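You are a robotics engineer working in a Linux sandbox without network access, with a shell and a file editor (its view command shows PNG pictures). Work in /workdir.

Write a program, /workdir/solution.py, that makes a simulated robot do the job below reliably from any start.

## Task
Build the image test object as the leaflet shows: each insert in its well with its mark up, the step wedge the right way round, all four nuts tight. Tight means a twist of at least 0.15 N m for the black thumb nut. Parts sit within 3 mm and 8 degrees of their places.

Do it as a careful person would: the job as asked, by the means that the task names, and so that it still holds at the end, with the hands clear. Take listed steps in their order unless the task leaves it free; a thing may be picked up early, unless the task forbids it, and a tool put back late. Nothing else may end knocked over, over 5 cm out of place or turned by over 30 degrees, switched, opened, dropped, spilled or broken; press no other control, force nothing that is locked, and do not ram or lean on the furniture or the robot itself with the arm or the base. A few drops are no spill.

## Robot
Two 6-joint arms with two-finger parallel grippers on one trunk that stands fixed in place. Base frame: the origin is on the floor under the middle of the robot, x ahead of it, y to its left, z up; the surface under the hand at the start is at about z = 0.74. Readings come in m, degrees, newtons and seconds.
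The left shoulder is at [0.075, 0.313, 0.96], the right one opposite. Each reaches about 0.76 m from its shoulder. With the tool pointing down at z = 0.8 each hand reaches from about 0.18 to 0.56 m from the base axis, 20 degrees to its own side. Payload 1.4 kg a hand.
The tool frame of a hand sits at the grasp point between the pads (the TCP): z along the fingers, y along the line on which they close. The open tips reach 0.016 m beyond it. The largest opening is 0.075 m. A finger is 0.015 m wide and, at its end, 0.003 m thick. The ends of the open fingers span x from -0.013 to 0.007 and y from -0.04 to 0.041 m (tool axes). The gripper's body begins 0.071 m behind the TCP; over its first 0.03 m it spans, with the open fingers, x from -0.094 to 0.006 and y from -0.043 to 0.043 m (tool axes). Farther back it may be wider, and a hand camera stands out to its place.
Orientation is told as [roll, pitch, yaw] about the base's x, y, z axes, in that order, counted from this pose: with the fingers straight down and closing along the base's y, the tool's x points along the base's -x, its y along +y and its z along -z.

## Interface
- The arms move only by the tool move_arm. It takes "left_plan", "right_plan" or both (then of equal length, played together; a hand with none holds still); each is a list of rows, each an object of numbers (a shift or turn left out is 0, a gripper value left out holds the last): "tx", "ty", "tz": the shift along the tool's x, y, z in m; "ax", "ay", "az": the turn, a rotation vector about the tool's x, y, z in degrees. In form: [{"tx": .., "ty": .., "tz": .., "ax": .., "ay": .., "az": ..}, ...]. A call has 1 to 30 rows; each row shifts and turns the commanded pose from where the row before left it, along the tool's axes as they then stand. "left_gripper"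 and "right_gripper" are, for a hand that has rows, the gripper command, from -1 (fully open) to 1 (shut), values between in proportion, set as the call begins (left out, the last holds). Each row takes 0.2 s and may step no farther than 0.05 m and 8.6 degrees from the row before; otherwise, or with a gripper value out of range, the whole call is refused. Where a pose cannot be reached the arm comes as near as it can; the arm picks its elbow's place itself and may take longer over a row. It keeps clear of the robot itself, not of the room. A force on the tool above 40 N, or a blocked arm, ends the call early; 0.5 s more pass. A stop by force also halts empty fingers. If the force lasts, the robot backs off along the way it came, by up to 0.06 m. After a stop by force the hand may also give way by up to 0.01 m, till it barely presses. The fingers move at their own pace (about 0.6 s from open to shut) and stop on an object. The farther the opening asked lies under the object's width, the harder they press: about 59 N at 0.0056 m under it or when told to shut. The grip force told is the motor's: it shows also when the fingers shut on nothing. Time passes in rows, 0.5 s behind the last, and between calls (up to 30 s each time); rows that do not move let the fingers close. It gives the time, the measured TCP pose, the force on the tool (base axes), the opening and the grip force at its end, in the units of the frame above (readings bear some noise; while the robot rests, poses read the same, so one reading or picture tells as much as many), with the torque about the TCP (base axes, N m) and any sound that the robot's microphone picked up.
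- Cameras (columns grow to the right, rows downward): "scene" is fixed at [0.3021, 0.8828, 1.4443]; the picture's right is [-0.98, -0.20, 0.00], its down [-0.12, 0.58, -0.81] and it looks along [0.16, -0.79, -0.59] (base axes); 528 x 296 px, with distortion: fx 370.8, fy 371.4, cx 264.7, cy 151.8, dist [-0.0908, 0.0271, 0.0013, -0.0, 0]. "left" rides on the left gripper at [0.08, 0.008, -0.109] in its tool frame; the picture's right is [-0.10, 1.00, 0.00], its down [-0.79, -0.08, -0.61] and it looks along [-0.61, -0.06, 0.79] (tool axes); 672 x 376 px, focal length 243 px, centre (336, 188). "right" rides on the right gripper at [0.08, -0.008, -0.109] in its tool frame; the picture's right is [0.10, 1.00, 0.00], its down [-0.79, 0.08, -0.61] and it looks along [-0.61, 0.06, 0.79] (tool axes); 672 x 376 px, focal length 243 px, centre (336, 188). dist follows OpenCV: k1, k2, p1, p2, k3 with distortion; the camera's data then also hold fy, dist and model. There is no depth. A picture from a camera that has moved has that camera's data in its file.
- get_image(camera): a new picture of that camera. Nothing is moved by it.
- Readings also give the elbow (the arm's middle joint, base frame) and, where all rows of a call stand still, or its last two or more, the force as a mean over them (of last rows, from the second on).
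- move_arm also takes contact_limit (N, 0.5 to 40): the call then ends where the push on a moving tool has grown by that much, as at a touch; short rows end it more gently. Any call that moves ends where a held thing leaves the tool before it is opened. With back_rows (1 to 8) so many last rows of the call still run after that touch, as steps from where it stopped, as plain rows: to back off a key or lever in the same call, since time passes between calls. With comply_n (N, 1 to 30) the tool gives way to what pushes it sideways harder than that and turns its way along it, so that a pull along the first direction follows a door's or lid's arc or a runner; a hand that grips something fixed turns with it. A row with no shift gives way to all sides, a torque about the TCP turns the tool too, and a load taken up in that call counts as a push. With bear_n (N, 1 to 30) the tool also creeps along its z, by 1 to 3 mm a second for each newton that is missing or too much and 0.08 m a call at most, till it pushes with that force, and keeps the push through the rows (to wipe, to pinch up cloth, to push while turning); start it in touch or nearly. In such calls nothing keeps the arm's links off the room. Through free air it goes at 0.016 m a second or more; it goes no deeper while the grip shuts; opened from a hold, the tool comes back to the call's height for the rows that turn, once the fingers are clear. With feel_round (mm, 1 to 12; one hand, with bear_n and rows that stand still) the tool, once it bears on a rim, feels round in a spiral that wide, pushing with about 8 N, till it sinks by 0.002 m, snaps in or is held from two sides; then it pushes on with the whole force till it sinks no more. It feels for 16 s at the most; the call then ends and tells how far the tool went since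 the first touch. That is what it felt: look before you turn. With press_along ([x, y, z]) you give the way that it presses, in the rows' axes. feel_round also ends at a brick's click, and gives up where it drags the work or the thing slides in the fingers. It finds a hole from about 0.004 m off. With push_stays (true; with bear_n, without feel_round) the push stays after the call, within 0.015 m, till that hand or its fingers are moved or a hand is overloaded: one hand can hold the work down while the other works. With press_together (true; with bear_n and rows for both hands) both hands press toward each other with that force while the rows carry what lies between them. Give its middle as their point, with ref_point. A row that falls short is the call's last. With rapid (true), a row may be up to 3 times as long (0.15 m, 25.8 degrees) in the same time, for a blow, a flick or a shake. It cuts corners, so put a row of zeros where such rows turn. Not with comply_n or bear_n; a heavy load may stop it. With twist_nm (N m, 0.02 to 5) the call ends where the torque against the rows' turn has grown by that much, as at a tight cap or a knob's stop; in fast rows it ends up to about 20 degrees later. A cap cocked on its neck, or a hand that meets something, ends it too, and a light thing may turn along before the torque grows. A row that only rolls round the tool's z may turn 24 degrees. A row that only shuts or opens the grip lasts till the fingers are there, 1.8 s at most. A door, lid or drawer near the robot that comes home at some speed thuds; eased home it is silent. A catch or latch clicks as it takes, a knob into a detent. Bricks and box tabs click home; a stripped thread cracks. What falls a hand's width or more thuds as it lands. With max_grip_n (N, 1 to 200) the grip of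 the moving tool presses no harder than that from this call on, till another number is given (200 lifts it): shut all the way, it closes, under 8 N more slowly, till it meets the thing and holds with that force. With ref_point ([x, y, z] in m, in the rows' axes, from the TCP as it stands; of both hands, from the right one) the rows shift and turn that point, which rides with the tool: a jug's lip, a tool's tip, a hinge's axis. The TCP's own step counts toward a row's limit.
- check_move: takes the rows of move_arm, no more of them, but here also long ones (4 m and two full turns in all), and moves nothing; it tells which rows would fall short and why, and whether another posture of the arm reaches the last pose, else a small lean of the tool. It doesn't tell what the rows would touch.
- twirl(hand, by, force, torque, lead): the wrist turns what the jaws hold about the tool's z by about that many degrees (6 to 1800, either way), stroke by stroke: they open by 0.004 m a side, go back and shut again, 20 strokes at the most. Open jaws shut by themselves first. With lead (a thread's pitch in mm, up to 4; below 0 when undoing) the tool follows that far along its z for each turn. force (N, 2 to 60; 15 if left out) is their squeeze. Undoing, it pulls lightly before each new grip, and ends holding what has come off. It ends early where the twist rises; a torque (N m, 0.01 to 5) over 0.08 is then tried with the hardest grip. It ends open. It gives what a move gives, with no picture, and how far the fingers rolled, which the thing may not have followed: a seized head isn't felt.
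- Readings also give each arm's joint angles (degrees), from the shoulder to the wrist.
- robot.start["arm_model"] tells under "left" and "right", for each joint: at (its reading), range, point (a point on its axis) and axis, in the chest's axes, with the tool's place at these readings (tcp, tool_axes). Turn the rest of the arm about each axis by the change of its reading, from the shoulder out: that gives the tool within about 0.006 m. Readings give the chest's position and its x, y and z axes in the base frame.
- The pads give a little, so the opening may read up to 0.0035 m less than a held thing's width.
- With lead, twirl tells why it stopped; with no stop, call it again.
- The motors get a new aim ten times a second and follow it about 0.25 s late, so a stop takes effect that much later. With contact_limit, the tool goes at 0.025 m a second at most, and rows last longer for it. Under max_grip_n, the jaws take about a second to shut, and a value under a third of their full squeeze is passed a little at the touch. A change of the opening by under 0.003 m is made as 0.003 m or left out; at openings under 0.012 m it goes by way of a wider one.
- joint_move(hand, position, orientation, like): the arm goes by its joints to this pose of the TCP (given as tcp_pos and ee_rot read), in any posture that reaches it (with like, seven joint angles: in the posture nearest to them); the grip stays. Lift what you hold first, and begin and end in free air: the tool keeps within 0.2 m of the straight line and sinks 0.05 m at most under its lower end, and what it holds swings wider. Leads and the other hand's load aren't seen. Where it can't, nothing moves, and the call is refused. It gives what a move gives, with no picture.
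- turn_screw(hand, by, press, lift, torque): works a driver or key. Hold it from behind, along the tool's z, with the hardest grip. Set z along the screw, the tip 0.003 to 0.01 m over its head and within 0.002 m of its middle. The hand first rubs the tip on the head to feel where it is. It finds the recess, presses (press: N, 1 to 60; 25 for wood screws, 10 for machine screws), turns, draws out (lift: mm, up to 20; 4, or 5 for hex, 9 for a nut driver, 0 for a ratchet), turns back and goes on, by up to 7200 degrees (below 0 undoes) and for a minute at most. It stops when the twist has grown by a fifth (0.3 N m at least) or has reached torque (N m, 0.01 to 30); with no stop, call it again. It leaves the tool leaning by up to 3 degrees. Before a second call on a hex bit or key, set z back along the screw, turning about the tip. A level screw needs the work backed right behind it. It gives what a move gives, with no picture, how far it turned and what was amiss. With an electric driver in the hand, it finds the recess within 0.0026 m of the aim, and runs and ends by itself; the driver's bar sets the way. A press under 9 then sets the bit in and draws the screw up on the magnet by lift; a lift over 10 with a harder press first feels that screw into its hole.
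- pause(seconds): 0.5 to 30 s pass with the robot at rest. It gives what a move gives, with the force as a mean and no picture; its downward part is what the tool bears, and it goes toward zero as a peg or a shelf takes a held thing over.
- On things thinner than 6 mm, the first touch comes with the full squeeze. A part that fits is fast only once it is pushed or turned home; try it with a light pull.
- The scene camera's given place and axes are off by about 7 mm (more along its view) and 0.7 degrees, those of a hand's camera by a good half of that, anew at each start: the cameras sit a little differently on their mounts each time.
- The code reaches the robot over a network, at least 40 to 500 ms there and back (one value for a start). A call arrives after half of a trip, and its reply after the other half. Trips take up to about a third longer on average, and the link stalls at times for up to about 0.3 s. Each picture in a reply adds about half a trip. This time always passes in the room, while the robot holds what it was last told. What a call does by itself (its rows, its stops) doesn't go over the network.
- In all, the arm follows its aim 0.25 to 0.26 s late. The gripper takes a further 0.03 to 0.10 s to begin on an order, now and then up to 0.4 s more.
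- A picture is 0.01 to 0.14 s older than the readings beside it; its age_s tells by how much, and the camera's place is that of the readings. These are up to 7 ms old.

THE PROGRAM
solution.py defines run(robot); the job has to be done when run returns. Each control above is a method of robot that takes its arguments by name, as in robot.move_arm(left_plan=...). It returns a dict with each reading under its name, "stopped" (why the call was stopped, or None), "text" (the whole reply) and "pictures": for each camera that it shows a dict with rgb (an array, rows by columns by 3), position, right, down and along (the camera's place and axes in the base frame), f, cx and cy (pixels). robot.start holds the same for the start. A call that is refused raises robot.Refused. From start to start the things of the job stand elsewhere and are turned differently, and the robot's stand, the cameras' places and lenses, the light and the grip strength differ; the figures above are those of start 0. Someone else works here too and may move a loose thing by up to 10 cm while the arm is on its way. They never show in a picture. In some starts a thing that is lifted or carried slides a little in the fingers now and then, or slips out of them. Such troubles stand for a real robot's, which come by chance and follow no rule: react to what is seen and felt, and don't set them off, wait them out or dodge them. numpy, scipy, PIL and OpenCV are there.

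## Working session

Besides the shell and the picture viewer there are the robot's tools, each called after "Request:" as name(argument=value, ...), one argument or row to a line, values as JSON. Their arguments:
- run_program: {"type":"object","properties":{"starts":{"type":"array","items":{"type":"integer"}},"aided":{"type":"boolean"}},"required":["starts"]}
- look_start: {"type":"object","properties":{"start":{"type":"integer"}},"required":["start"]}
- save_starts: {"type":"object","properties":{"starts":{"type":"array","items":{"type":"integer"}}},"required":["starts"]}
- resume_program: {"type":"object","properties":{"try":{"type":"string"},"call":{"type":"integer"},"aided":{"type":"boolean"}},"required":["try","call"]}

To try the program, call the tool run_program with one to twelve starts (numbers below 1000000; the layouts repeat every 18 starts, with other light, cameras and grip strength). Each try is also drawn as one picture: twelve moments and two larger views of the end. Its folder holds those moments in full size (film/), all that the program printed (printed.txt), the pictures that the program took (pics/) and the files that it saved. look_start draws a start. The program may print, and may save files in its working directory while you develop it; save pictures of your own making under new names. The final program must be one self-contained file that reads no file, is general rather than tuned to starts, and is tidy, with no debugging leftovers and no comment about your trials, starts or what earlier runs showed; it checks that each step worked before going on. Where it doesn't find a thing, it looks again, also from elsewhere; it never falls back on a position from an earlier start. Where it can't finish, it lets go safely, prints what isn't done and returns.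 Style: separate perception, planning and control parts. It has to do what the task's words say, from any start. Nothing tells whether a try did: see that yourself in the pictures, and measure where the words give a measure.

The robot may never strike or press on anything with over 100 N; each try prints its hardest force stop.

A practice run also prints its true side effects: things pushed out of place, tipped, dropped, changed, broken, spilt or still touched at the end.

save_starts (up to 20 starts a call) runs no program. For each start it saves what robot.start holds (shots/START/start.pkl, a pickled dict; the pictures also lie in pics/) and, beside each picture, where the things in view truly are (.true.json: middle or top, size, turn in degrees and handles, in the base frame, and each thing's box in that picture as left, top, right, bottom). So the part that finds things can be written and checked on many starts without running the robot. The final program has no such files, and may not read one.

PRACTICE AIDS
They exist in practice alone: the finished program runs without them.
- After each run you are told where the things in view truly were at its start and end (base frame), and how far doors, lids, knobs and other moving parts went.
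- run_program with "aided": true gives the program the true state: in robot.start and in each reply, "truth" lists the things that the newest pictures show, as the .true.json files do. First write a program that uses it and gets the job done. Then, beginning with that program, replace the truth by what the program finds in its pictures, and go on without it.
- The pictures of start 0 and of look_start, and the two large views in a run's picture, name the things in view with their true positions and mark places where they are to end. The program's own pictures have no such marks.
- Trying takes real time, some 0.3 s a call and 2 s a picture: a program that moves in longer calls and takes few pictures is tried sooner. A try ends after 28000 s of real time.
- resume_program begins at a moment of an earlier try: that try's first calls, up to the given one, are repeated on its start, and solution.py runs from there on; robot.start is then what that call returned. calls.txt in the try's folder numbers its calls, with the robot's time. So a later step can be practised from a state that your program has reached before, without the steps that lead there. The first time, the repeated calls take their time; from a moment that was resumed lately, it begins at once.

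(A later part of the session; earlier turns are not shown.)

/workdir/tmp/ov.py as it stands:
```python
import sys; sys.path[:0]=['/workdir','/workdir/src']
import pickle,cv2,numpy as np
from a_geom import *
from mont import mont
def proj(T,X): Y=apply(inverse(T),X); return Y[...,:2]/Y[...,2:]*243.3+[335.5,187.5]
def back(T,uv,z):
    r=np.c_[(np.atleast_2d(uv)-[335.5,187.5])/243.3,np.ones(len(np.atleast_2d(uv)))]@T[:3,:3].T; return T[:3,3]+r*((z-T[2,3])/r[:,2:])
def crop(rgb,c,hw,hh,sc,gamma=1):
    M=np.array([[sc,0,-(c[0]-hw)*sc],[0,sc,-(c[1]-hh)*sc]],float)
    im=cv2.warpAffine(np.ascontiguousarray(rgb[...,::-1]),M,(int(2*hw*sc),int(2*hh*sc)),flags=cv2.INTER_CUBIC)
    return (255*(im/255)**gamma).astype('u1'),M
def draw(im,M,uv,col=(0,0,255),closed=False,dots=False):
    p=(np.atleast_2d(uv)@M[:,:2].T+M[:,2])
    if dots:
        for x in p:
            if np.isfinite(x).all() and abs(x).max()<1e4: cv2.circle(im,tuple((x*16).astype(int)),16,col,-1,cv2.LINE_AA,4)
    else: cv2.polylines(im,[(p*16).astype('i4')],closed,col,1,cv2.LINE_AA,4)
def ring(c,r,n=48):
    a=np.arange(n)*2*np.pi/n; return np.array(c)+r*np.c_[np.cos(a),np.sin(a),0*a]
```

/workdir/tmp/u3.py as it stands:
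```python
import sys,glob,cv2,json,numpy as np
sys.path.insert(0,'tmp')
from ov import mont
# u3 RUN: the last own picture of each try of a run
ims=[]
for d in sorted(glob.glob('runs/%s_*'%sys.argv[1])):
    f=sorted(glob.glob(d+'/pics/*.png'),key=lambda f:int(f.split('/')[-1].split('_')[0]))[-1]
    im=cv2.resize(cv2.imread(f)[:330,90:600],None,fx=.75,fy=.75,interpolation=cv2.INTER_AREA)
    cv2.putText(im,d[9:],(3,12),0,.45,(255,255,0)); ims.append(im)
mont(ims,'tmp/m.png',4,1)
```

Request:
run_program(
  starts=[400014,403025,406036,409047,412058,415069,418080,421091,424102,427113,430124,433135],
)

```text
start 400014: the program ran to its end; ended at 1330 s after 605 calls; force stops 0; side effects: none; picture: runs/061_start400014/film.png
truly, at the start (base frame, m): pink insert plate middle [0.534, 0.039, 0.766], turned 111.0 degrees; blue fibre insert middle [0.545, 0.29, 0.758], turned -90.0 degrees; yellow speck insert middle [0.649, 0.356, 0.758], turned -90.0 degrees; green mass insert middle [0.597, 0.224, 0.758], turned -90.0 degrees; green mass insert middle [0.649, 0.29, 0.758], turned -90.0 degrees; blue fibre insert middle [0.597, 0.356, 0.758], turned -90.0 degrees; yellow speck insert middle [0.545, 0.224, 0.758], turned -90.0 degrees; yellow speck insert middle [0.597, 0.29, 0.758], turned -90.0 degrees; green mass insert middle [0.545, 0.356, 0.758], turned -90.0 degrees; blue fibre insert middle [0.649, 0.224, 0.758], turned -90.0 degrees; step wedge middle [0.441, 0.254, 0.758], turned 0.0 degrees; clear cover plate middle [0.545, -0.176, 0.753], turned 0.0 degrees; red contrast plug middle [0.282, -0.231, 0.751], turned 0.0 degrees; white spacer middle [0.493, 0.356, 0.753], turned -90.0 degrees; white spacer middle [0.493, 0.29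, 0.753], turned -90.0 degrees; white spacer middle [0.493, 0.224, 0.753], turned -90.0 degrees
truly, at the end (base frame, m): pink insert plate middle [0.356, -0.005, 0.766], turned 100.0 degrees; blue fibre insert middle [0.328, -0.065, 0.764], turned 96.0 degrees; yellow speck insert middle [0.403, -0.052, 0.764], turned -114.0 degrees; green mass insert middle [0.314, 0.01, 0.764], turned -168.0 degrees; green mass insert middle [0.396, -0.015, 0.764], turned -170.0 degrees; blue fibre insert middle [0.389, 0.023, 0.764], turned -81.0 degrees; yellow speck insert middle [0.322, -0.028, 0.764], turned -116.0 degrees; yellow speck insert middle [0.352, 0.016, 0.764], turned 172.0 degrees; green mass insert middle [0.366, -0.059, 0.764], turned -115.0 degrees; blue fibre insert middle [0.359, -0.021, 0.764], turned -81.0 degrees; step wedge middle [0.346, 0.053, 0.764], turned 100.0 degrees; clear cover plate middle [0.356, -0.006, 0.788], turned 100.0 degrees; red contrast plug middle [0.356, -0.006, 0.795], turned -7.0 degrees; white spacer middle [0.395, 0.089, 0.77], turned -133.0 degrees; white spacer middle [0.288, 0.07, 0.77], turned -151.0 degrees; white spacer middle [0.425, -0.08, 0.77], turned -109.0 degrees
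Trying again: the nut is not where it was.
The test object is built and its nuts are tight.

start 403025: the program ran to its end; ended at 1250 s after 590 calls; force stops 0; side effects: none; picture: runs/061_start403025/film.png
truly, at the start (base frame, m): pink insert plate middle [0.462, -0.017, 0.766], turned 108.0 degrees; blue fibre insert middle [0.545, 0.24, 0.758], turned -90.0 degrees; yellow speck insert middle [0.649, 0.306, 0.758], turned -90.0 degrees; green mass insert middle [0.597, 0.174, 0.758], turned -90.0 degrees; green mass insert middle [0.649, 0.24, 0.758], turned -90.0 degrees; blue fibre insert middle [0.597, 0.306, 0.758], turned -90.0 degrees; yellow speck insert middle [0.545, 0.174, 0.758], turned -90.0 degrees; yellow speck insert middle [0.597, 0.24, 0.758], turned -90.0 degrees; green mass insert middle [0.545, 0.306, 0.758], turned -90.0 degrees; blue fibre insert middle [0.649, 0.174, 0.758], turned -90.0 degrees; step wedge middle [0.441, 0.204, 0.758], turned 0.0 degrees; clear cover plate middle [0.545, -0.226, 0.753], turned 0.0 degrees; red contrast plug middle [0.282, -0.229, 0.751], turned 0.0 degrees; white spacer middle [0.493, 0.306, 0.753], turned -90.0 degrees; white spacer middle [0.493, 0.24, 0.753], turned -90.0 degrees; white spacer middle [0.493, 0.174, 0.753], turned -90.0 degrees
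truly, at the end (base frame, m): pink insert plate middle [0.334, 0.002, 0.766], turned 101.0 degrees; blue fibre insert middle [0.307, -0.057, 0.764], turned 100.0 degrees; yellow speck insert middle [0.382, -0.044, 0.764], turned -116.0 degrees; green mass insert middle [0.292, 0.017, 0.764], turned -152.0 degrees; green mass insert middle [0.375, -0.006, 0.764], turned -170.0 degrees; blue fibre insert middle [0.367, 0.032, 0.764], turned -79.0 degrees; yellow speck insert middle [0.3, -0.02, 0.764], turned 174.0 degrees; yellow speck insert middle [0.33, 0.024, 0.764], turned 173.0 degrees; green mass insert middle [0.344, -0.05, 0.764], turned -115.0 degrees; blue fibre insert middle [0.337, -0.014, 0.764], turned -80.0 degrees; step wedge middle [0.323, 0.06, 0.764], turned 101.0 degrees; clear cover plate middle [0.334, 0.002, 0.788], turned 101.0 degrees; red contrast plug middle [0.333, 0.002, 0.795], turned -6.0 degrees; white spacer middle [0.371, 0.097, 0.77], turned -116.0 degrees; white spacer middle [0.265, 0.077, 0.77], turned -152.0 degrees; white spacer middle [0.404, -0.072, 0.77], turned -136.0 degrees
Trying again: the nut is not where it was.
Trying again: the nut is not where it was.
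The test object is built and its nuts are tight.

start 406036: the program ran to its end; ended at 1309 s after 592 calls; force stops 0; side effects: none; picture: runs/061_start406036/film.png
truly, at the start (base frame, m): pink insert plate middle [0.45, -0.059, 0.766], turned 86.0 degrees; blue fibre insert middle [0.545, 0.19, 0.758], turned -90.0 degrees; yellow speck insert middle [0.649, 0.256, 0.758], turned -90.0 degrees; green mass insert middle [0.597, 0.124, 0.758], turned -90.0 degrees; green mass insert middle [0.649, 0.19, 0.758], turned -90.0 degrees; blue fibre insert middle [0.597, 0.256, 0.758], turned -90.0 degrees; yellow speck insert middle [0.545, 0.124, 0.758], turned -90.0 degrees; yellow speck insert middle [0.597, 0.19, 0.758], turned -90.0 degrees; green mass insert middle [0.545, 0.256, 0.758], turned -90.0 degrees; blue fibre insert middle [0.649, 0.124, 0.758], turned -90.0 degrees; step wedge middle [0.441, 0.154, 0.758], turned 0.0 degrees; clear cover plate middle [0.55, -0.277, 0.753], turned 3.0 degrees; red contrast plug middle [0.323, -0.352, 0.751], turned -147.0 degrees; white spacer middle [0.493, 0.256, 0.753], turned -90.0 degrees; white spacer middle [0.493, 0.19, 0.753], turned -90.0 degrees; white spacer middle [0.493, 0.124, 0.753], turned -90.0 degrees
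truly, at the end (base frame, m): pink insert plate middle [0.323, -0.01, 0.766], turned 97.0 degrees; blue fibre insert middle [0.293, -0.068, 0.764], turned 97.0 degrees; yellow speck insert middle [0.368, -0.059, 0.764], turned -116.0 degrees; green mass insert middle [0.283, 0.007, 0.764], turned -154.0 degrees; green mass insert middle [0.363, -0.021, 0.764], turned -153.0 degrees; blue fibre insert middle [0.358, 0.016, 0.764], turned -83.0 degrees; yellow speck insert middle [0.288, -0.031, 0.764], turned -49.0 degrees; yellow speck insert middle [0.32, 0.011, 0.764], turned -119.0 degrees; green mass insert middle [0.33, -0.064, 0.764], turned -81.0 degrees; blue fibre insert middle [0.325, -0.027, 0.764], turned -82.0 degrees; step wedge middle [0.316, 0.048, 0.764], turned 97.0 degrees; clear cover plate middle [0.323, -0.011, 0.788], turned -83.0 degrees; red contrast plug middle [0.324, -0.011, 0.795], turned -103.0 degrees; white spacer middle [0.366, 0.082, 0.77], turned -118.0 degrees; white spacer middle [0.259, 0.068, 0.77], turned -134.0 degrees; white spacer middle [0.387, -0.089, 0.77], turned -66.0 degrees
The test object is built and its nuts are tight.

start 409047: the program ran to its end; ended at 1294 s after 582 calls; force stops 0; side effects: none; picture: runs/061_start409047/film.png
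truly, at the start (base frame, m): pink insert plate middle [0.494, -0.076, 0.766], turned -93.0 degrees; blue fibre insert middle [0.545, 0.19, 0.758], turned -90.0 degrees; yellow speck insert middle [0.649, 0.256, 0.758], turned -90.0 degrees; green mass insert middle [0.597, 0.124, 0.758], turned -90.0 degrees; green mass insert middle [0.649, 0.19, 0.758], turned -90.0 degrees; blue fibre insert middle [0.597, 0.256, 0.758], turned -90.0 degrees; yellow speck insert middle [0.545, 0.124, 0.758], turned -90.0 degrees; yellow speck insert middle [0.597, 0.19, 0.758], turned -90.0 degrees; green mass insert middle [0.545, 0.256, 0.758], turned -90.0 degrees; blue fibre insert middle [0.649, 0.124, 0.758], turned -90.0 degrees; step wedge middle [0.441, 0.154, 0.758], turned 0.0 degrees; clear cover plate middle [0.545, -0.281, 0.753], turned -3.0 degrees; red contrast plug middle [0.307, -0.36, 0.751], turned -179.0 degrees; white spacer middle [0.493, 0.256, 0.753], turned -90.0 degrees; white spacer middle [0.493, 0.19, 0.753], turned -90.0 degrees; white spacer middle [0.493, 0.124, 0.753], turned -90.0 degrees
truly, at the end (base frame, m): pink insert plate middle [0.327, -0.007, 0.766], turned -82.0 degrees; blue fibre insert middle [0.357, 0.052, 0.764], turned -78.0 degrees; yellow speck insert middle [0.281, 0.041, 0.764], turned -154.0 degrees; green mass insert middle [0.367, -0.023, 0.764], turned -101.0 degrees; green mass insert middle [0.287, 0.003, 0.764], turned -155.0 degrees; blue fibre insert middle [0.292, -0.034, 0.764], turned 94.0 degrees; yellow speck insert middle [0.362, 0.015, 0.764], turned -158.0 degrees; green mass insert middle [0.319, 0.047, 0.764], turned 132.0 degrees; blue fibre insert middle [0.324, 0.01, 0.764], turned -83.0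 degrees; step wedge middle [0.335, -0.065, 0.764], turned -82.0 degrees; clear cover plate middle [0.327, -0.008, 0.788], turned 98.0 degrees; red contrast plug middle [0.327, -0.008, 0.795], turned -117.0 degrees; white spacer middle [0.286, -0.1, 0.77], turned -155.0 degrees; white spacer middle [0.393, -0.084, 0.77], turned -118.0 degrees; white spacer middle [0.261, 0.071, 0.77], turned -131.0 degrees; white spacer middle [0.369, 0.086, 0.77], turned -118.0 degrees
The test object is built and its nuts are tight.

start 412058: the program ran to its end; ended at 1163 s after 570 calls; force stops 0; side effects: none; picture: runs/061_start412058/film.png
truly, at the start (base frame, m): pink insert plate middle [0.537, 0.061, 0.766], turned -179.0 degrees; blue fibre insert middle [0.545, 0.29, 0.758], turned -90.0 degrees; yellow speck insert middle [0.649, 0.356, 0.758], turned -90.0 degrees; green mass insert middle [0.597, 0.224, 0.758], turned -90.0 degrees; green mass insert middle [0.649, 0.29, 0.758], turned -90.0 degrees; blue fibre insert middle [0.597, 0.356, 0.758], turned -90.0 degrees; yellow speck insert middle [0.545, 0.224, 0.758], turned -90.0 degrees; yellow speck insert middle [0.597, 0.29, 0.758], turned -90.0 degrees; green mass insert middle [0.545, 0.356, 0.758], turned -90.0 degrees; blue fibre insert middle [0.649, 0.224, 0.758], turned -90.0 degrees; step wedge middle [0.441, 0.254, 0.758], turned 0.0 degrees; clear cover plate middle [0.529, -0.175, 0.753], turned 5.0 degrees; red contrast plug middle [0.436, -0.292, 0.755], turned -85.0 degrees; white spacer middle [0.493, 0.356, 0.753], turned -90.0 degrees; white spacer middle [0.493, 0.29, 0.753], turned -90.0 degrees; white spacer middle [0.493, 0.224, 0.753], turned -90.0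 degrees
truly, at the end (base frame, m): pink insert plate middle [0.341, 0.004, 0.766], turned 103.0 degrees; blue fibre insert middle [0.316, -0.057, 0.764], turned 101.0 degrees; yellow speck insert middle [0.39, -0.04, 0.764], turned -113.0 degrees; green mass insert middle [0.299, 0.017, 0.764], turned -165.0 degrees; green mass insert middle [0.381, -0.003, 0.764], turned -168.0 degrees; blue fibre insert middle [0.373, 0.033, 0.764], turned -79.0 degrees; yellow speck insert middle [0.307, -0.021, 0.764], turned 176.0 degrees; yellow speck insert middle [0.336, 0.025, 0.764], turned -178.0 degrees; green mass insert middle [0.353, -0.049, 0.764], turned -92.0 degrees; blue fibre insert middle [0.345, -0.011, 0.764], turned -76.0 degrees; step wedge middle [0.328, 0.061, 0.764], turned 103.0 degrees; clear cover plate middle [0.34, 0.004, 0.788], turned 103.0 degrees; red contrast plug middle [0.34, 0.003, 0.796], turned -53.0 degrees; white spacer middle [0.374, 0.1, 0.77], turned -112.0 degrees; white spacer middle [0.269, 0.075, 0.77], turned -149.0 degrees; white spacer middle [0.412, -0.067, 0.77], turned -131.0 degrees
Trying again: the red plug is not where it was.
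The test object is built and its nuts are tight.

start 415069: the program ran to its end; ended at 1500 s after 634 calls; force stops 0; side effects: none; picture: runs/061_start415069/film.png
truly, at the start (base frame, m): pink insert plate middle [0.478, -0.064, 0.766], turned -81.0 degrees; blue fibre insert middle [0.545, 0.19, 0.758], turned -90.0 degrees; yellow speck insert middle [0.649, 0.256, 0.758], turned -90.0 degrees; green mass insert middle [0.597, 0.124, 0.758], turned -90.0 degrees; green mass insert middle [0.649, 0.19, 0.758], turned -90.0 degrees; blue fibre insert middle [0.597, 0.256, 0.758], turned -90.0 degrees; yellow speck insert middle [0.545, 0.124, 0.758], turned -90.0 degrees; yellow speck insert middle [0.597, 0.19, 0.758], turned -90.0 degrees; green mass insert middle [0.545, 0.256, 0.758], turned -90.0 degrees; blue fibre insert middle [0.649, 0.124, 0.758], turned -90.0 degrees; step wedge middle [0.441, 0.154, 0.758], turned 0.0 degrees; clear cover plate middle [0.545, -0.276, 0.753], turned 0.0 degrees; red contrast plug middle [0.319, -0.384, 0.751], turned 58.0 degrees; white spacer middle [0.493, 0.256, 0.753], turned -90.0 degrees; white spacer middle [0.493, 0.19, 0.753], turned -90.0 degrees; white spacer middle [0.493, 0.124, 0.753], turned -90.0 degrees
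truly, at the end (base frame, m): pink insert plate middle [0.346, -0.008, 0.766], turned -79.0 degrees; blue fibre insert middle [0.373, 0.052, 0.764], turned -81.0 degrees; yellow speck insert middle [0.298, 0.037, 0.764], turned -151.0 degrees; green mass insert middle [0.387, -0.023, 0.764], turned -87.0 degrees; green mass insert middle [0.306, 0.0, 0.764], turned -154.0 degrees; blue fibre insert middle [0.312, -0.037, 0.764], turned 99.0 degrees; yellow speck insert middle [0.38, 0.014, 0.764], turned -8.0 degrees; yellow speck insert middle [0.349, -0.031, 0.764], turned -149.0 degrees; green mass insert middle [0.335, 0.045, 0.764], turned 118.0 degrees; blue fibre insert middle [0.343, 0.007, 0.764], turned -77.0 degrees; step wedge middle [0.357, -0.066, 0.764], turned -79.0 degrees; clear cover plate middle [0.346, -0.009, 0.788], turned 101.0 degrees; red contrast plug middle [0.346, -0.009, 0.795], turned 160.0 degrees; white spacer middle [0.309, -0.103, 0.77], turned 176.0 degrees; white spacer middle [0.415, -0.083, 0.77], turned -111.0 degrees; white spacer middle [0.277, 0.067, 0.77], turned -83.0 degrees
Trying again: the green insert is not where it was.
Trying again: stopped in row 3 (left hand): the held thing left the tool.
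Trying again: the red plug did not go in.
The test object is built and its nuts are tight.

start 418080: the program ran to its end; ended at 1324 s after 598 calls; force stops 0; side effects: none; picture: runs/061_start418080/film.png
truly, at the start (base frame, m): pink insert plate middle [0.477, 0.081, 0.766], turned 33.0 degrees; blue fibre insert middle [0.545, 0.336, 0.758], turned -90.0 degrees; yellow speck insert middle [0.65, 0.402, 0.758], turned -90.0 degrees; green mass insert middle [0.597, 0.27, 0.758], turned -90.0 degrees; green mass insert middle [0.649, 0.336, 0.758], turned -90.0 degrees; blue fibre insert middle [0.598, 0.402, 0.758], turned -90.0 degrees; yellow speck insert middle [0.545, 0.27, 0.758], turned -90.0 degrees; yellow speck insert middle [0.597, 0.336, 0.758], turned -90.0 degrees; green mass insert middle [0.546, 0.402, 0.758], turned -90.0 degrees; blue fibre insert middle [0.649, 0.27, 0.758], turned -90.0 degrees; step wedge middle [0.441, 0.301, 0.758], turned 0.0 degrees; clear cover plate middle [0.545, -0.126, 0.753], turned 0.0 degrees; red contrast plug middle [0.42, -0.255, 0.755], turned 78.0 degrees; white spacer middle [0.494, 0.403, 0.753], turned -90.0 degrees; white spacer middle [0.493, 0.337, 0.753], turned -90.0 degrees; white spacer middle [0.493, 0.271, 0.753], turned -90.0 degrees
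truly, at the end (base frame, m): pink insert plate middle [0.312, -0.005, 0.766], turned 92.0 degrees; blue fibre insert middle [0.275, -0.06, 0.764], turned -87.0 degrees; yellow speck insert middle [0.351, -0.058, 0.764], turned -122.0 degrees; green mass insert middle [0.273, 0.016, 0.764], turned -161.0 degrees; green mass insert middle [0.35, -0.019, 0.764], turned 177.0 degrees; blue fibre insert middle [0.349, 0.019, 0.764], turned -86.0 degrees; yellow speck insert middle [0.274, -0.022, 0.764], turned 163.0 degrees; yellow speck insert middle [0.311, 0.017, 0.764], turned 165.0 degrees; green mass insert middle [0.313, -0.058, 0.764], turned -166.0 degrees; blue fibre insert middle [0.312, -0.022, 0.764], turned -95.0 degrees; step wedge middle [0.31, 0.054, 0.764], turned 92.0 degrees; clear cover plate middle [0.311, -0.005, 0.788], turned 92.0 degrees; red contrast plug middle [0.311, -0.005, 0.795], turned 115.0 degrees; white spacer middle [0.363, 0.083, 0.77], turned -142.0 degrees; white spacer middle [0.255, 0.079, 0.77], turned -160.0 degrees; white spacer middle [0.369, -0.089, 0.77], turned -160.0 degrees
Trying again: the red plug is not where it was.
The test object is built and its nuts are tight.

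start 421091: the program ran to its end; ended at 1345 s after 582 calls; force stops 0; side effects: none; picture: runs/061_start421091/film.png
truly, at the start (base frame, m): pink insert plate middle [0.491, 0.016, 0.766], turned 161.0 degrees; blue fibre insert middle [0.545, 0.24, 0.758], turned -90.0 degrees; yellow speck insert middle [0.649, 0.306, 0.758], turned -90.0 degrees; green mass insert middle [0.597, 0.174, 0.758], turned -90.0 degrees; green mass insert middle [0.649, 0.24, 0.758], turned -90.0 degrees; blue fibre insert middle [0.597, 0.306, 0.758], turned -90.0 degrees; yellow speck insert middle [0.545, 0.174, 0.758], turned -90.0 degrees; yellow speck insert middle [0.597, 0.24, 0.758], turned -90.0 degrees; green mass insert middle [0.545, 0.306, 0.758], turned -90.0 degrees; blue fibre insert middle [0.649, 0.174, 0.758], turned -90.0 degrees; step wedge middle [0.441, 0.204, 0.758], turned 0.0 degrees; clear cover plate middle [0.537, -0.2, 0.753], turned 0.0 degrees; red contrast plug middle [0.357, -0.276, 0.751], turned 29.0 degrees; white spacer middle [0.493, 0.306, 0.753], turned -90.0 degrees; white spacer middle [0.493, 0.24, 0.753], turned -90.0 degrees; white spacer middle [0.493, 0.174, 0.753], turned -90.0 degrees
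truly, at the end (base frame, m): pink insert plate middle [0.351, 0.0, 0.766], turned 105.0 degrees; blue fibre insert middle [0.327, -0.061, 0.764], turned 101.0 degrees; yellow speck insert middle [0.401, -0.043, 0.764], turned -110.0 degrees; green mass insert middle [0.308, 0.012, 0.764], turned -147.0 degrees; green mass insert middle [0.391, -0.006, 0.764], turned -165.0 degrees; blue fibre insert middle [0.382, 0.03, 0.764], turned 100.0 degrees; yellow speck insert middle [0.318, -0.025, 0.764], turned 174.0 degrees; yellow speck insert middle [0.345, 0.022, 0.764], turned 175.0 degrees; green mass insert middle [0.364, -0.053, 0.764], turned 140.0 degrees; blue fibre insert middle [0.355, -0.016, 0.764], turned -74.0 degrees; step wedge middle [0.336, 0.057, 0.764], turned 105.0 degrees; clear cover plate middle [0.352, 0.0, 0.788], turned 104.0 degrees; red contrast plug middle [0.351, 0.0, 0.795], turned 80.0 degrees; white spacer middle [0.382, 0.097, 0.77], turned -111.0 degrees; white spacer middle [0.277, 0.069, 0.77], turned 159.0 degrees; white spacer middle [0.425, -0.07, 0.77], turned -106.0 degrees
The test object is built and its nuts are tight.

start 424102: the program ran to its end; ended at 2909 s after 919 calls; force stops 0; side effects: none; picture: runs/061_start424102/film.png
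truly, at the start (base frame, m): pink insert plate middle [0.463, 0.134, 0.766], turned 98.0 degrees; blue fibre insert middle [0.545, 0.39, 0.758], turned -90.0 degrees; yellow speck insert middle [0.649, 0.456, 0.758], turned -90.0 degrees; green mass insert middle [0.597, 0.324, 0.758], turned -90.0 degrees; green mass insert middle [0.649, 0.39, 0.758], turned -90.0 degrees; blue fibre insert middle [0.597, 0.456, 0.758], turned -90.0 degrees; yellow speck insert middle [0.545, 0.324, 0.758], turned -90.0 degrees; yellow speck insert middle [0.597, 0.39, 0.758], turned -90.0 degrees; green mass insert middle [0.545, 0.456, 0.758], turned -90.0 degrees; blue fibre insert middle [0.649, 0.324, 0.758], turned -90.0 degrees; step wedge middle [0.441, 0.354, 0.758], turned 0.0 degrees; clear cover plate middle [0.556, -0.079, 0.753], turned -4.0 degrees; red contrast plug middle [0.35, -0.17, 0.751], turned -40.0 degrees; white spacer middle [0.493, 0.456, 0.753], turned -90.0 degrees; white spacer middle [0.493, 0.39, 0.753], turned -90.0 degrees; white spacer middle [0.493, 0.324, 0.753], turned -90.0 degrees
truly, at the end (base frame, m): pink insert plate middle [0.339, -0.026, 0.766], turned 88.0 degrees; blue fibre insert middle [0.299, -0.078, 0.764], turned -90.0 degrees; yellow speck insert middle [0.375, -0.081, 0.764], turned -128.0 degrees; green mass insert middle [0.301, -0.003, 0.764], turned 177.0 degrees; green mass insert middle [0.337, -0.08, 0.764], turned 178.0 degrees; blue fibre insert middle [0.378, -0.005, 0.764], turned -91.0 degrees; yellow speck insert middle [0.3, -0.04, 0.764], turned -127.0 degrees; yellow speck insert middle [0.339, -0.003, 0.764], turned -128.0 degrees; green mass insert middle [0.376, -0.043, 0.764], turned -126.0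 degrees; blue fibre insert middle [0.339, -0.043, 0.764], turned -93.0 degrees; step wedge middle [0.46, 0.355, 0.752], turned 24.0 degrees; clear cover plate middle [0.556, -0.079, 0.753], turned -4.0 degrees; red contrast plug middle [0.35, -0.17, 0.751], turned -40.0 degrees; white spacer middle [0.493, 0.456, 0.753], turned -90.0 degrees; white spacer middle [0.493, 0.39, 0.753], turned -90.0 degrees; white spacer middle [0.493, 0.324, 0.753], turned -90.0 degrees
Trying again: stopped in row 5 (left hand): the held thing left the tool.
Trying again: the step wedge is not where it was.
Trying again: the step wedge is not where it was.
Trying again: no step wedge can be reached.
Trying again: no step wedge was found.
Trying again: no step wedge was found.
Trying again: no step wedge can be reached.
Trying again: the fingers missed the step wedge.
Trying again: no step wedge was found.
Trying again: no step wedge was found.
Trying again: no step wedge can be reached.
Trying again: no step wedge was found.
Trying again: no step wedge was found.
Trying again: no step wedge can be reached.
Trying again: the fingers missed the step wedge.
Trying again: no step wedge was found.
Giving up: the step wedge could not be put in.
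Not done: step wedge, spacer, spacer, spacer, spacer, cover, nut, nut, nut, nut, red plug.

start 427113: the program ran to its end; ended at 1234 s after 586 calls; force stops 0; side effects: none; picture: runs/061_start427113/film.png
truly, at the start (base frame, m): pink insert plate middle [0.467, -0.003, 0.766], turned -78.0 degrees; blue fibre insert middle [0.545, 0.24, 0.758], turned -90.0 degrees; yellow speck insert middle [0.649, 0.306, 0.758], turned -90.0 degrees; green mass insert middle [0.597, 0.174, 0.758], turned -90.0 degrees; green mass insert middle [0.649, 0.24, 0.758], turned -90.0 degrees; blue fibre insert middle [0.597, 0.306, 0.758], turned -90.0 degrees; yellow speck insert middle [0.545, 0.174, 0.758], turned -90.0 degrees; yellow speck insert middle [0.597, 0.24, 0.758], turned -90.0 degrees; green mass insert middle [0.545, 0.306, 0.758], turned -90.0 degrees; blue fibre insert middle [0.649, 0.174, 0.758], turned -90.0 degrees; step wedge middle [0.441, 0.204, 0.758], turned 0.0 degrees; clear cover plate middle [0.551, -0.211, 0.753], turned -2.0 degrees; red contrast plug middle [0.444, -0.315, 0.755], turned -92.0 degrees; white spacer middle [0.493, 0.306, 0.753], turned -90.0 degrees; white spacer middle [0.493, 0.24, 0.753], turned -90.0 degrees; white spacer middle [0.493, 0.174, 0.753], turned -90.0 degrees
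truly, at the end (base frame, m): pink insert plate middle [0.353, -0.001, 0.766], turned -78.0 degrees; blue fibre insert middle [0.379, 0.06, 0.764], turned -80.0 degrees; yellow speck insert middle [0.305, 0.045, 0.764], turned -148.0 degrees; green mass insert middle [0.395, -0.015, 0.764], turned -158.0 degrees; green mass insert middle [0.313, 0.007, 0.764], turned -171.0 degrees; blue fibre insert middle [0.321, -0.03, 0.764], turned -75.0 degrees; yellow speck insert middle [0.387, 0.022, 0.764], turned -154.0 degrees; yellow speck insert middle [0.358, -0.022, 0.764], turned -155.0 degrees; green mass insert middle [0.343, 0.052, 0.764], turned 117.0 degrees; blue fibre insert middle [0.35, 0.015, 0.764], turned -79.0 degrees; step wedge middle [0.365, -0.059, 0.764], turned -78.0 degrees; clear cover plate middle [0.354, -0.001, 0.788], turned 102.0 degrees; red contrast plug middle [0.353, -0.001, 0.795], turned -52.0 degrees; white spacer middle [0.317, -0.096, 0.77], turned 173.0 degrees; white spacer middle [0.284, 0.073, 0.77], turned -102.0 degrees; white spacer middle [0.389, 0.094, 0.77], turned -114.0 degrees
Trying again: the red plug cannot be put in as it is held.
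The test object is built and its nuts are tight.

start 430124: the program ran to its end; ended at 1274 s after 599 calls; force stops 0; side effects: none; picture: runs/061_start430124/film.png
truly, at the start (base frame, m): pink insert plate middle [0.454, -0.053, 0.766], turned 90.0 degrees; blue fibre insert middle [0.545, 0.19, 0.758], turned -90.0 degrees; yellow speck insert middle [0.649, 0.256, 0.758], turned -90.0 degrees; green mass insert middle [0.597, 0.124, 0.758], turned -90.0 degrees; green mass insert middle [0.649, 0.19, 0.758], turned -90.0 degrees; blue fibre insert middle [0.597, 0.256, 0.758], turned -90.0 degrees; yellow speck insert middle [0.545, 0.124, 0.758], turned -90.0 degrees; yellow speck insert middle [0.597, 0.19, 0.758], turned -90.0 degrees; green mass insert middle [0.545, 0.256, 0.758], turned -90.0 degrees; blue fibre insert middle [0.649, 0.124, 0.758], turned -90.0 degrees; step wedge middle [0.441, 0.154, 0.758], turned 0.0 degrees; clear cover plate middle [0.545, -0.276, 0.753], turned 0.0 degrees; red contrast plug middle [0.392, -0.306, 0.751], turned -173.0 degrees; white spacer middle [0.493, 0.256, 0.753], turned -90.0 degrees; white spacer middle [0.493, 0.19, 0.753], turned -90.0 degrees; white spacer middle [0.493, 0.124, 0.753], turned -90.0 degrees
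truly, at the end (base frame, m): pink insert plate middle [0.319, 0.005, 0.766], turned 101.0 degrees; blue fibre insert middle [0.292, -0.056, 0.764], turned -83.0 degrees; yellow speck insert middle [0.367, -0.042, 0.764], turned -115.0 degrees; green mass insert middle [0.278, 0.02, 0.764], turned -152.0 degrees; green mass insert middle [0.36, -0.003, 0.764], turned -158.0 degrees; blue fibre insert middle [0.352, 0.034, 0.764], turned -75.0 degrees; yellow speck insert middle [0.286, -0.018, 0.764], turned -45.0 degrees; yellow speck insert middle [0.315, 0.026, 0.764], turned -115.0 degrees; green mass insert middle [0.329, -0.048, 0.764], turned -79.0 degrees; blue fibre insert middle [0.322, -0.011, 0.764], turned -82.0 degrees; step wedge middle [0.308, 0.062, 0.764], turned 101.0 degrees; clear cover plate middle [0.319, 0.005, 0.788], turned -79.0 degrees; red contrast plug middle [0.319, 0.004, 0.795], turned -126.0 degrees; white spacer middle [0.356, 0.1, 0.77], turned -133.0 degrees; white spacer middle [0.25, 0.079, 0.77], turned -116.0 degrees; white spacer middle [0.389, -0.07, 0.77], turned -109.0 degrees
The test object is built and its nuts are tight.

start 433135: the program ran to its end; ended at 1418 s after 630 calls; force stops 0; side effects: none; picture: runs/061_start433135/film.png
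truly, at the start (base frame, m): pink insert plate middle [0.485, 0.086, 0.766], turned -144.0 degrees; blue fibre insert middle [0.545, 0.34, 0.758], turned -90.0 degrees; yellow speck insert middle [0.649, 0.406, 0.758], turned -90.0 degrees; green mass insert middle [0.597, 0.274, 0.758], turned -90.0 degrees; green mass insert middle [0.649, 0.34, 0.758], turned -90.0 degrees; blue fibre insert middle [0.597, 0.406, 0.758], turned -90.0 degrees; yellow speck insert middle [0.545, 0.274, 0.758], turned -90.0 degrees; yellow speck insert middle [0.597, 0.34, 0.758], turned -90.0 degrees; green mass insert middle [0.545, 0.406, 0.758], turned -90.0 degrees; blue fibre insert middle [0.649, 0.274, 0.758], turned -90.0 degrees; step wedge middle [0.441, 0.304, 0.758], turned 0.0 degrees; clear cover plate middle [0.54, -0.125, 0.753], turned -2.0 degrees; red contrast plug middle [0.243, -0.199, 0.751], turned -148.0 degrees; white spacer middle [0.493, 0.406, 0.753], turned -90.0 degrees; white spacer middle [0.493, 0.34, 0.753], turned -90.0 degrees; white spacer middle [0.493, 0.274, 0.753], turned -90.0 degrees
truly, at the end (base frame, m): pink insert plate middle [0.33, -0.009, 0.766], turned -92.0 degrees; blue fibre insert middle [0.369, 0.044, 0.764], turned -92.0 degrees; yellow speck insert middle [0.293, 0.046, 0.764], turned -164.0 degrees; green mass insert middle [0.367, -0.033, 0.764], turned 107.0 degrees; green mass insert middle [0.293, 0.008, 0.764], turned -146.0 degrees; blue fibre insert middle [0.291, -0.029, 0.764], turned 85.0 degrees; yellow speck insert middle [0.368, 0.005, 0.764], turned -93.0 degrees; green mass insert middle [0.332, 0.045, 0.764], turned -38.0 degrees; blue fibre insert middle [0.331, 0.007, 0.764], turned -93.0 degrees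; step wedge middle [0.328, -0.068, 0.764], turned -92.0 degrees; clear cover plate middle [0.329, -0.01, 0.788], turned 88.0 degrees; red contrast plug middle [0.329, -0.01, 0.795], turned 174.0 degrees; white spacer middle [0.272, -0.094, 0.77], turned -164.0 degrees; white spacer middle [0.279, 0.08, 0.77], turned -146.0 degrees; black thumb nut middle [0.279, 0.079, 0.791], turned 69.0 degrees; black thumb nut middle [0.387, 0.075, 0.791], turned 20.0 degrees
Trying again: the spacer is not where it was.
Trying again: stopped in row 18 (left hand): the held thing left the tool.
The test object is built and its nuts are tight.
```

```bash
cd /workdir && ls && cmp solution.py tmp/solution_061.py && wc -l src/* && python3 tmp/u3.py 061; rm -f dev.txt; ls -d */ | head -30
```

```text
__pycache__
build.py
core0.py
dev.py
devlog.py
dl.py
ev
kin.py
lg
mont.py
pics
r
runs
shots
show.py
sl
solution.py
src
start0
tmp
vis.py
xs
      0 src/__pycache__
    192 src/a_geom.py
    207 src/b_edges.py
    110 src/c_plate.py
    423 src/d_parts.py
    257 src/e_bench.py
    137 src/f_model.py
    355 src/g_plan.py
    198 src/h_arm.py
     10 src/head.txt
    451 src/i_job.py
   2340 total
__pycache__/
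pics/
runs/
shots/
src/
start0/
tmp/wc: src/__pycache__: Is a directory
```

View /workdir/tmp/m.png

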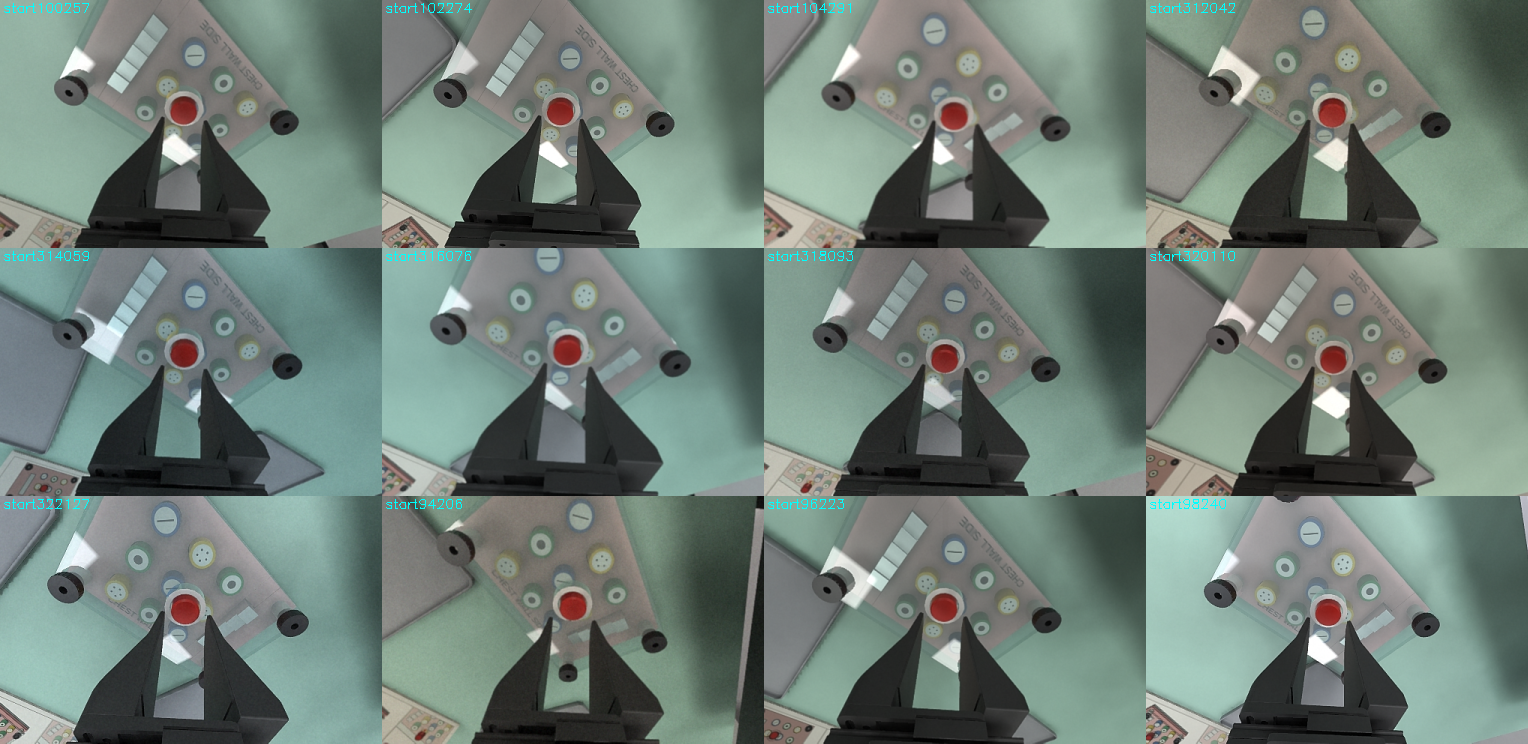

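```bash
cd /workdir && ls runs/061_start424102 runs/061_start424102/film; cat runs/061_start424102/printed.txt; ls runs/061_start424102/pics | head -80
```

```text
runs/061_start424102:
calls.txt
film
film.png
pics
printed.txt
solution.py

runs/061_start424102/film:
00_0s.png
01_51s.png
02_146s.png
03_242s.png
04_382s.png
05_614s.png
06_965s.png
07_1197s.png
08_1492s.png
09_1844s.png
10_2524s.png
11_2909s.png
Trying again: stopped in row 5 (left hand): the held thing left the tool.
Trying again: the step wedge is not where it was.
Trying again: the step wedge is not where it was.
Trying again: no step wedge can be reached.
Trying again: no step wedge was found.
Trying again: no step wedge was found.
Trying again: no step wedge can be reached.
Trying again: the fingers missed the step wedge.
Trying again: no step wedge was found.
Trying again: no step wedge was found.
Trying again: no step wedge can be reached.
Trying again: no step wedge was found.
Trying again: no step wedge was found.
Trying again: no step wedge can be reached.
Trying again: the fingers missed the step wedge.
Trying again: no step wedge was found.
Giving up: the step wedge could not be put in.
Not done: step wedge, spacer, spacer, spacer, spacer, cover, nut, nut, nut, nut, red plug.
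000_left.json
000_left.png
000_right.json
000_right.png
000_scene.json
000_scene.png
006_right.json
006_right.png
007_right.json
007_right.png
009_right.json
009_right.png
011_right.json
011_right.png
014_right.json
014_right.png
016_right.json
016_right.png
019_right.json
019_right.png
021_right.json
021_right.png
024_right.json
024_right.png
026_right.json
026_right.png
029_right.json
029_right.png
033_left.json
033_left.png
034_left.json
034_left.png
036_left.json
036_left.png
039_left.json
039_left.png
041_left.json
041_left.png
044_left.json
044_left.png
046_left.json
046_left.png
049_left.json
049_left.png
051_left.json
051_left.png
054_left.json
054_left.png
056_left.json
056_left.png
059_left.json
059_left.png
061_left.json
061_left.png
064_left.json
064_left.png
067_left.json
067_left.png
069_left.json
069_left.png
078_left.json
078_left.png
081_left.json
081_left.png
083_left.json
083_left.png
086_left.json
086_left.png
088_left.json
088_left.png
090_left.json
090_left.png
093_left.json
093_left.png
098_left.json
098_left.png
105_left.json
105_left.png
108_left.json
108_left.png
Run 031 (2,3 aided) both complete; wedge pivots in fingers (sway 4, grasp at COM), inspect averages views + yaw. Inserts' yaw drifts up to 7deg in Job.screw (cover slides on tops).
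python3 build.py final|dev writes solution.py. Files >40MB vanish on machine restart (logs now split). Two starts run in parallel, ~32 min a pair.
Run 032 (23,24 unaided, single file): both built; 23 marks drifted 12deg; 24 side effect: patient top pushed.
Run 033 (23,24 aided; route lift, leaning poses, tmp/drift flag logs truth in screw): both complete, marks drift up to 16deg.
```

```bash
cd /workdir && cat tmp/u3.py; cat tmp/u4.py; ls runs | tail -30; ls -la tmp/m.png; df -h . | tail -1
```

```text
import sys,glob,cv2,json,numpy as np
sys.path.insert(0,'tmp')
from ov import mont
# u3 RUN: the last own picture of each try of a run
ims=[]
for d in sorted(glob.glob('runs/%s_*'%sys.argv[1])):
    f=sorted(glob.glob(d+'/pics/*.png'),key=lambda f:int(f.split('/')[-1].split('_')[0]))[-1]
    im=cv2.resize(cv2.imread(f)[:330,90:600],None,fx=.75,fy=.75,interpolation=cv2.INTER_AREA)
    cv2.putText(im,d[9:],(3,12),0,.45,(255,255,0)); ims.append(im)
mont(ims,'tmp/m.png',4,1)
import sys,glob,cv2,json,numpy as np
sys.path.insert(0,'tmp')
from ov import mont
# u4 RUN cols scale n,n,n: own pictures of an unaided try
ims=[]
for n in sys.argv[4].split(','):
    f=glob.glob('runs/%s/pics/%03d_*.png'%(sys.argv[1],int(n)))[0]; s=float(sys.argv[3])
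    im=cv2.resize(cv2.imread(f)[:330,90:600],None,fx=s,fy=s,interpolation=cv2.INTER_AREA)
    cv2.putText(im,n,(3,12),0,.45,(255,255,0)); ims.append(im)
mont(ims,'tmp/m.png',int(sys.argv[2]),1)
056_start70002
056_start72019
056_start76053
056_start82104
056_start90172
056_start92189
057_start14125
058_start14125
059_start318093
059_start320110
059_start70002
059_start76053
059_start90172
059_start92189
060_start320110
060_start70002
060_start76053
060_start92189
061_start400014
061_start403025
061_start406036
061_start409047
061_start412058
061_start415069
061_start418080
061_start421091
061_start424102
061_start427113
061_start430124
061_start433135
-rw-r--r-- 1 agent agent 1568602 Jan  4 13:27 tmp/m.png
/dev/vda        252G   16G   66G  20% /
```

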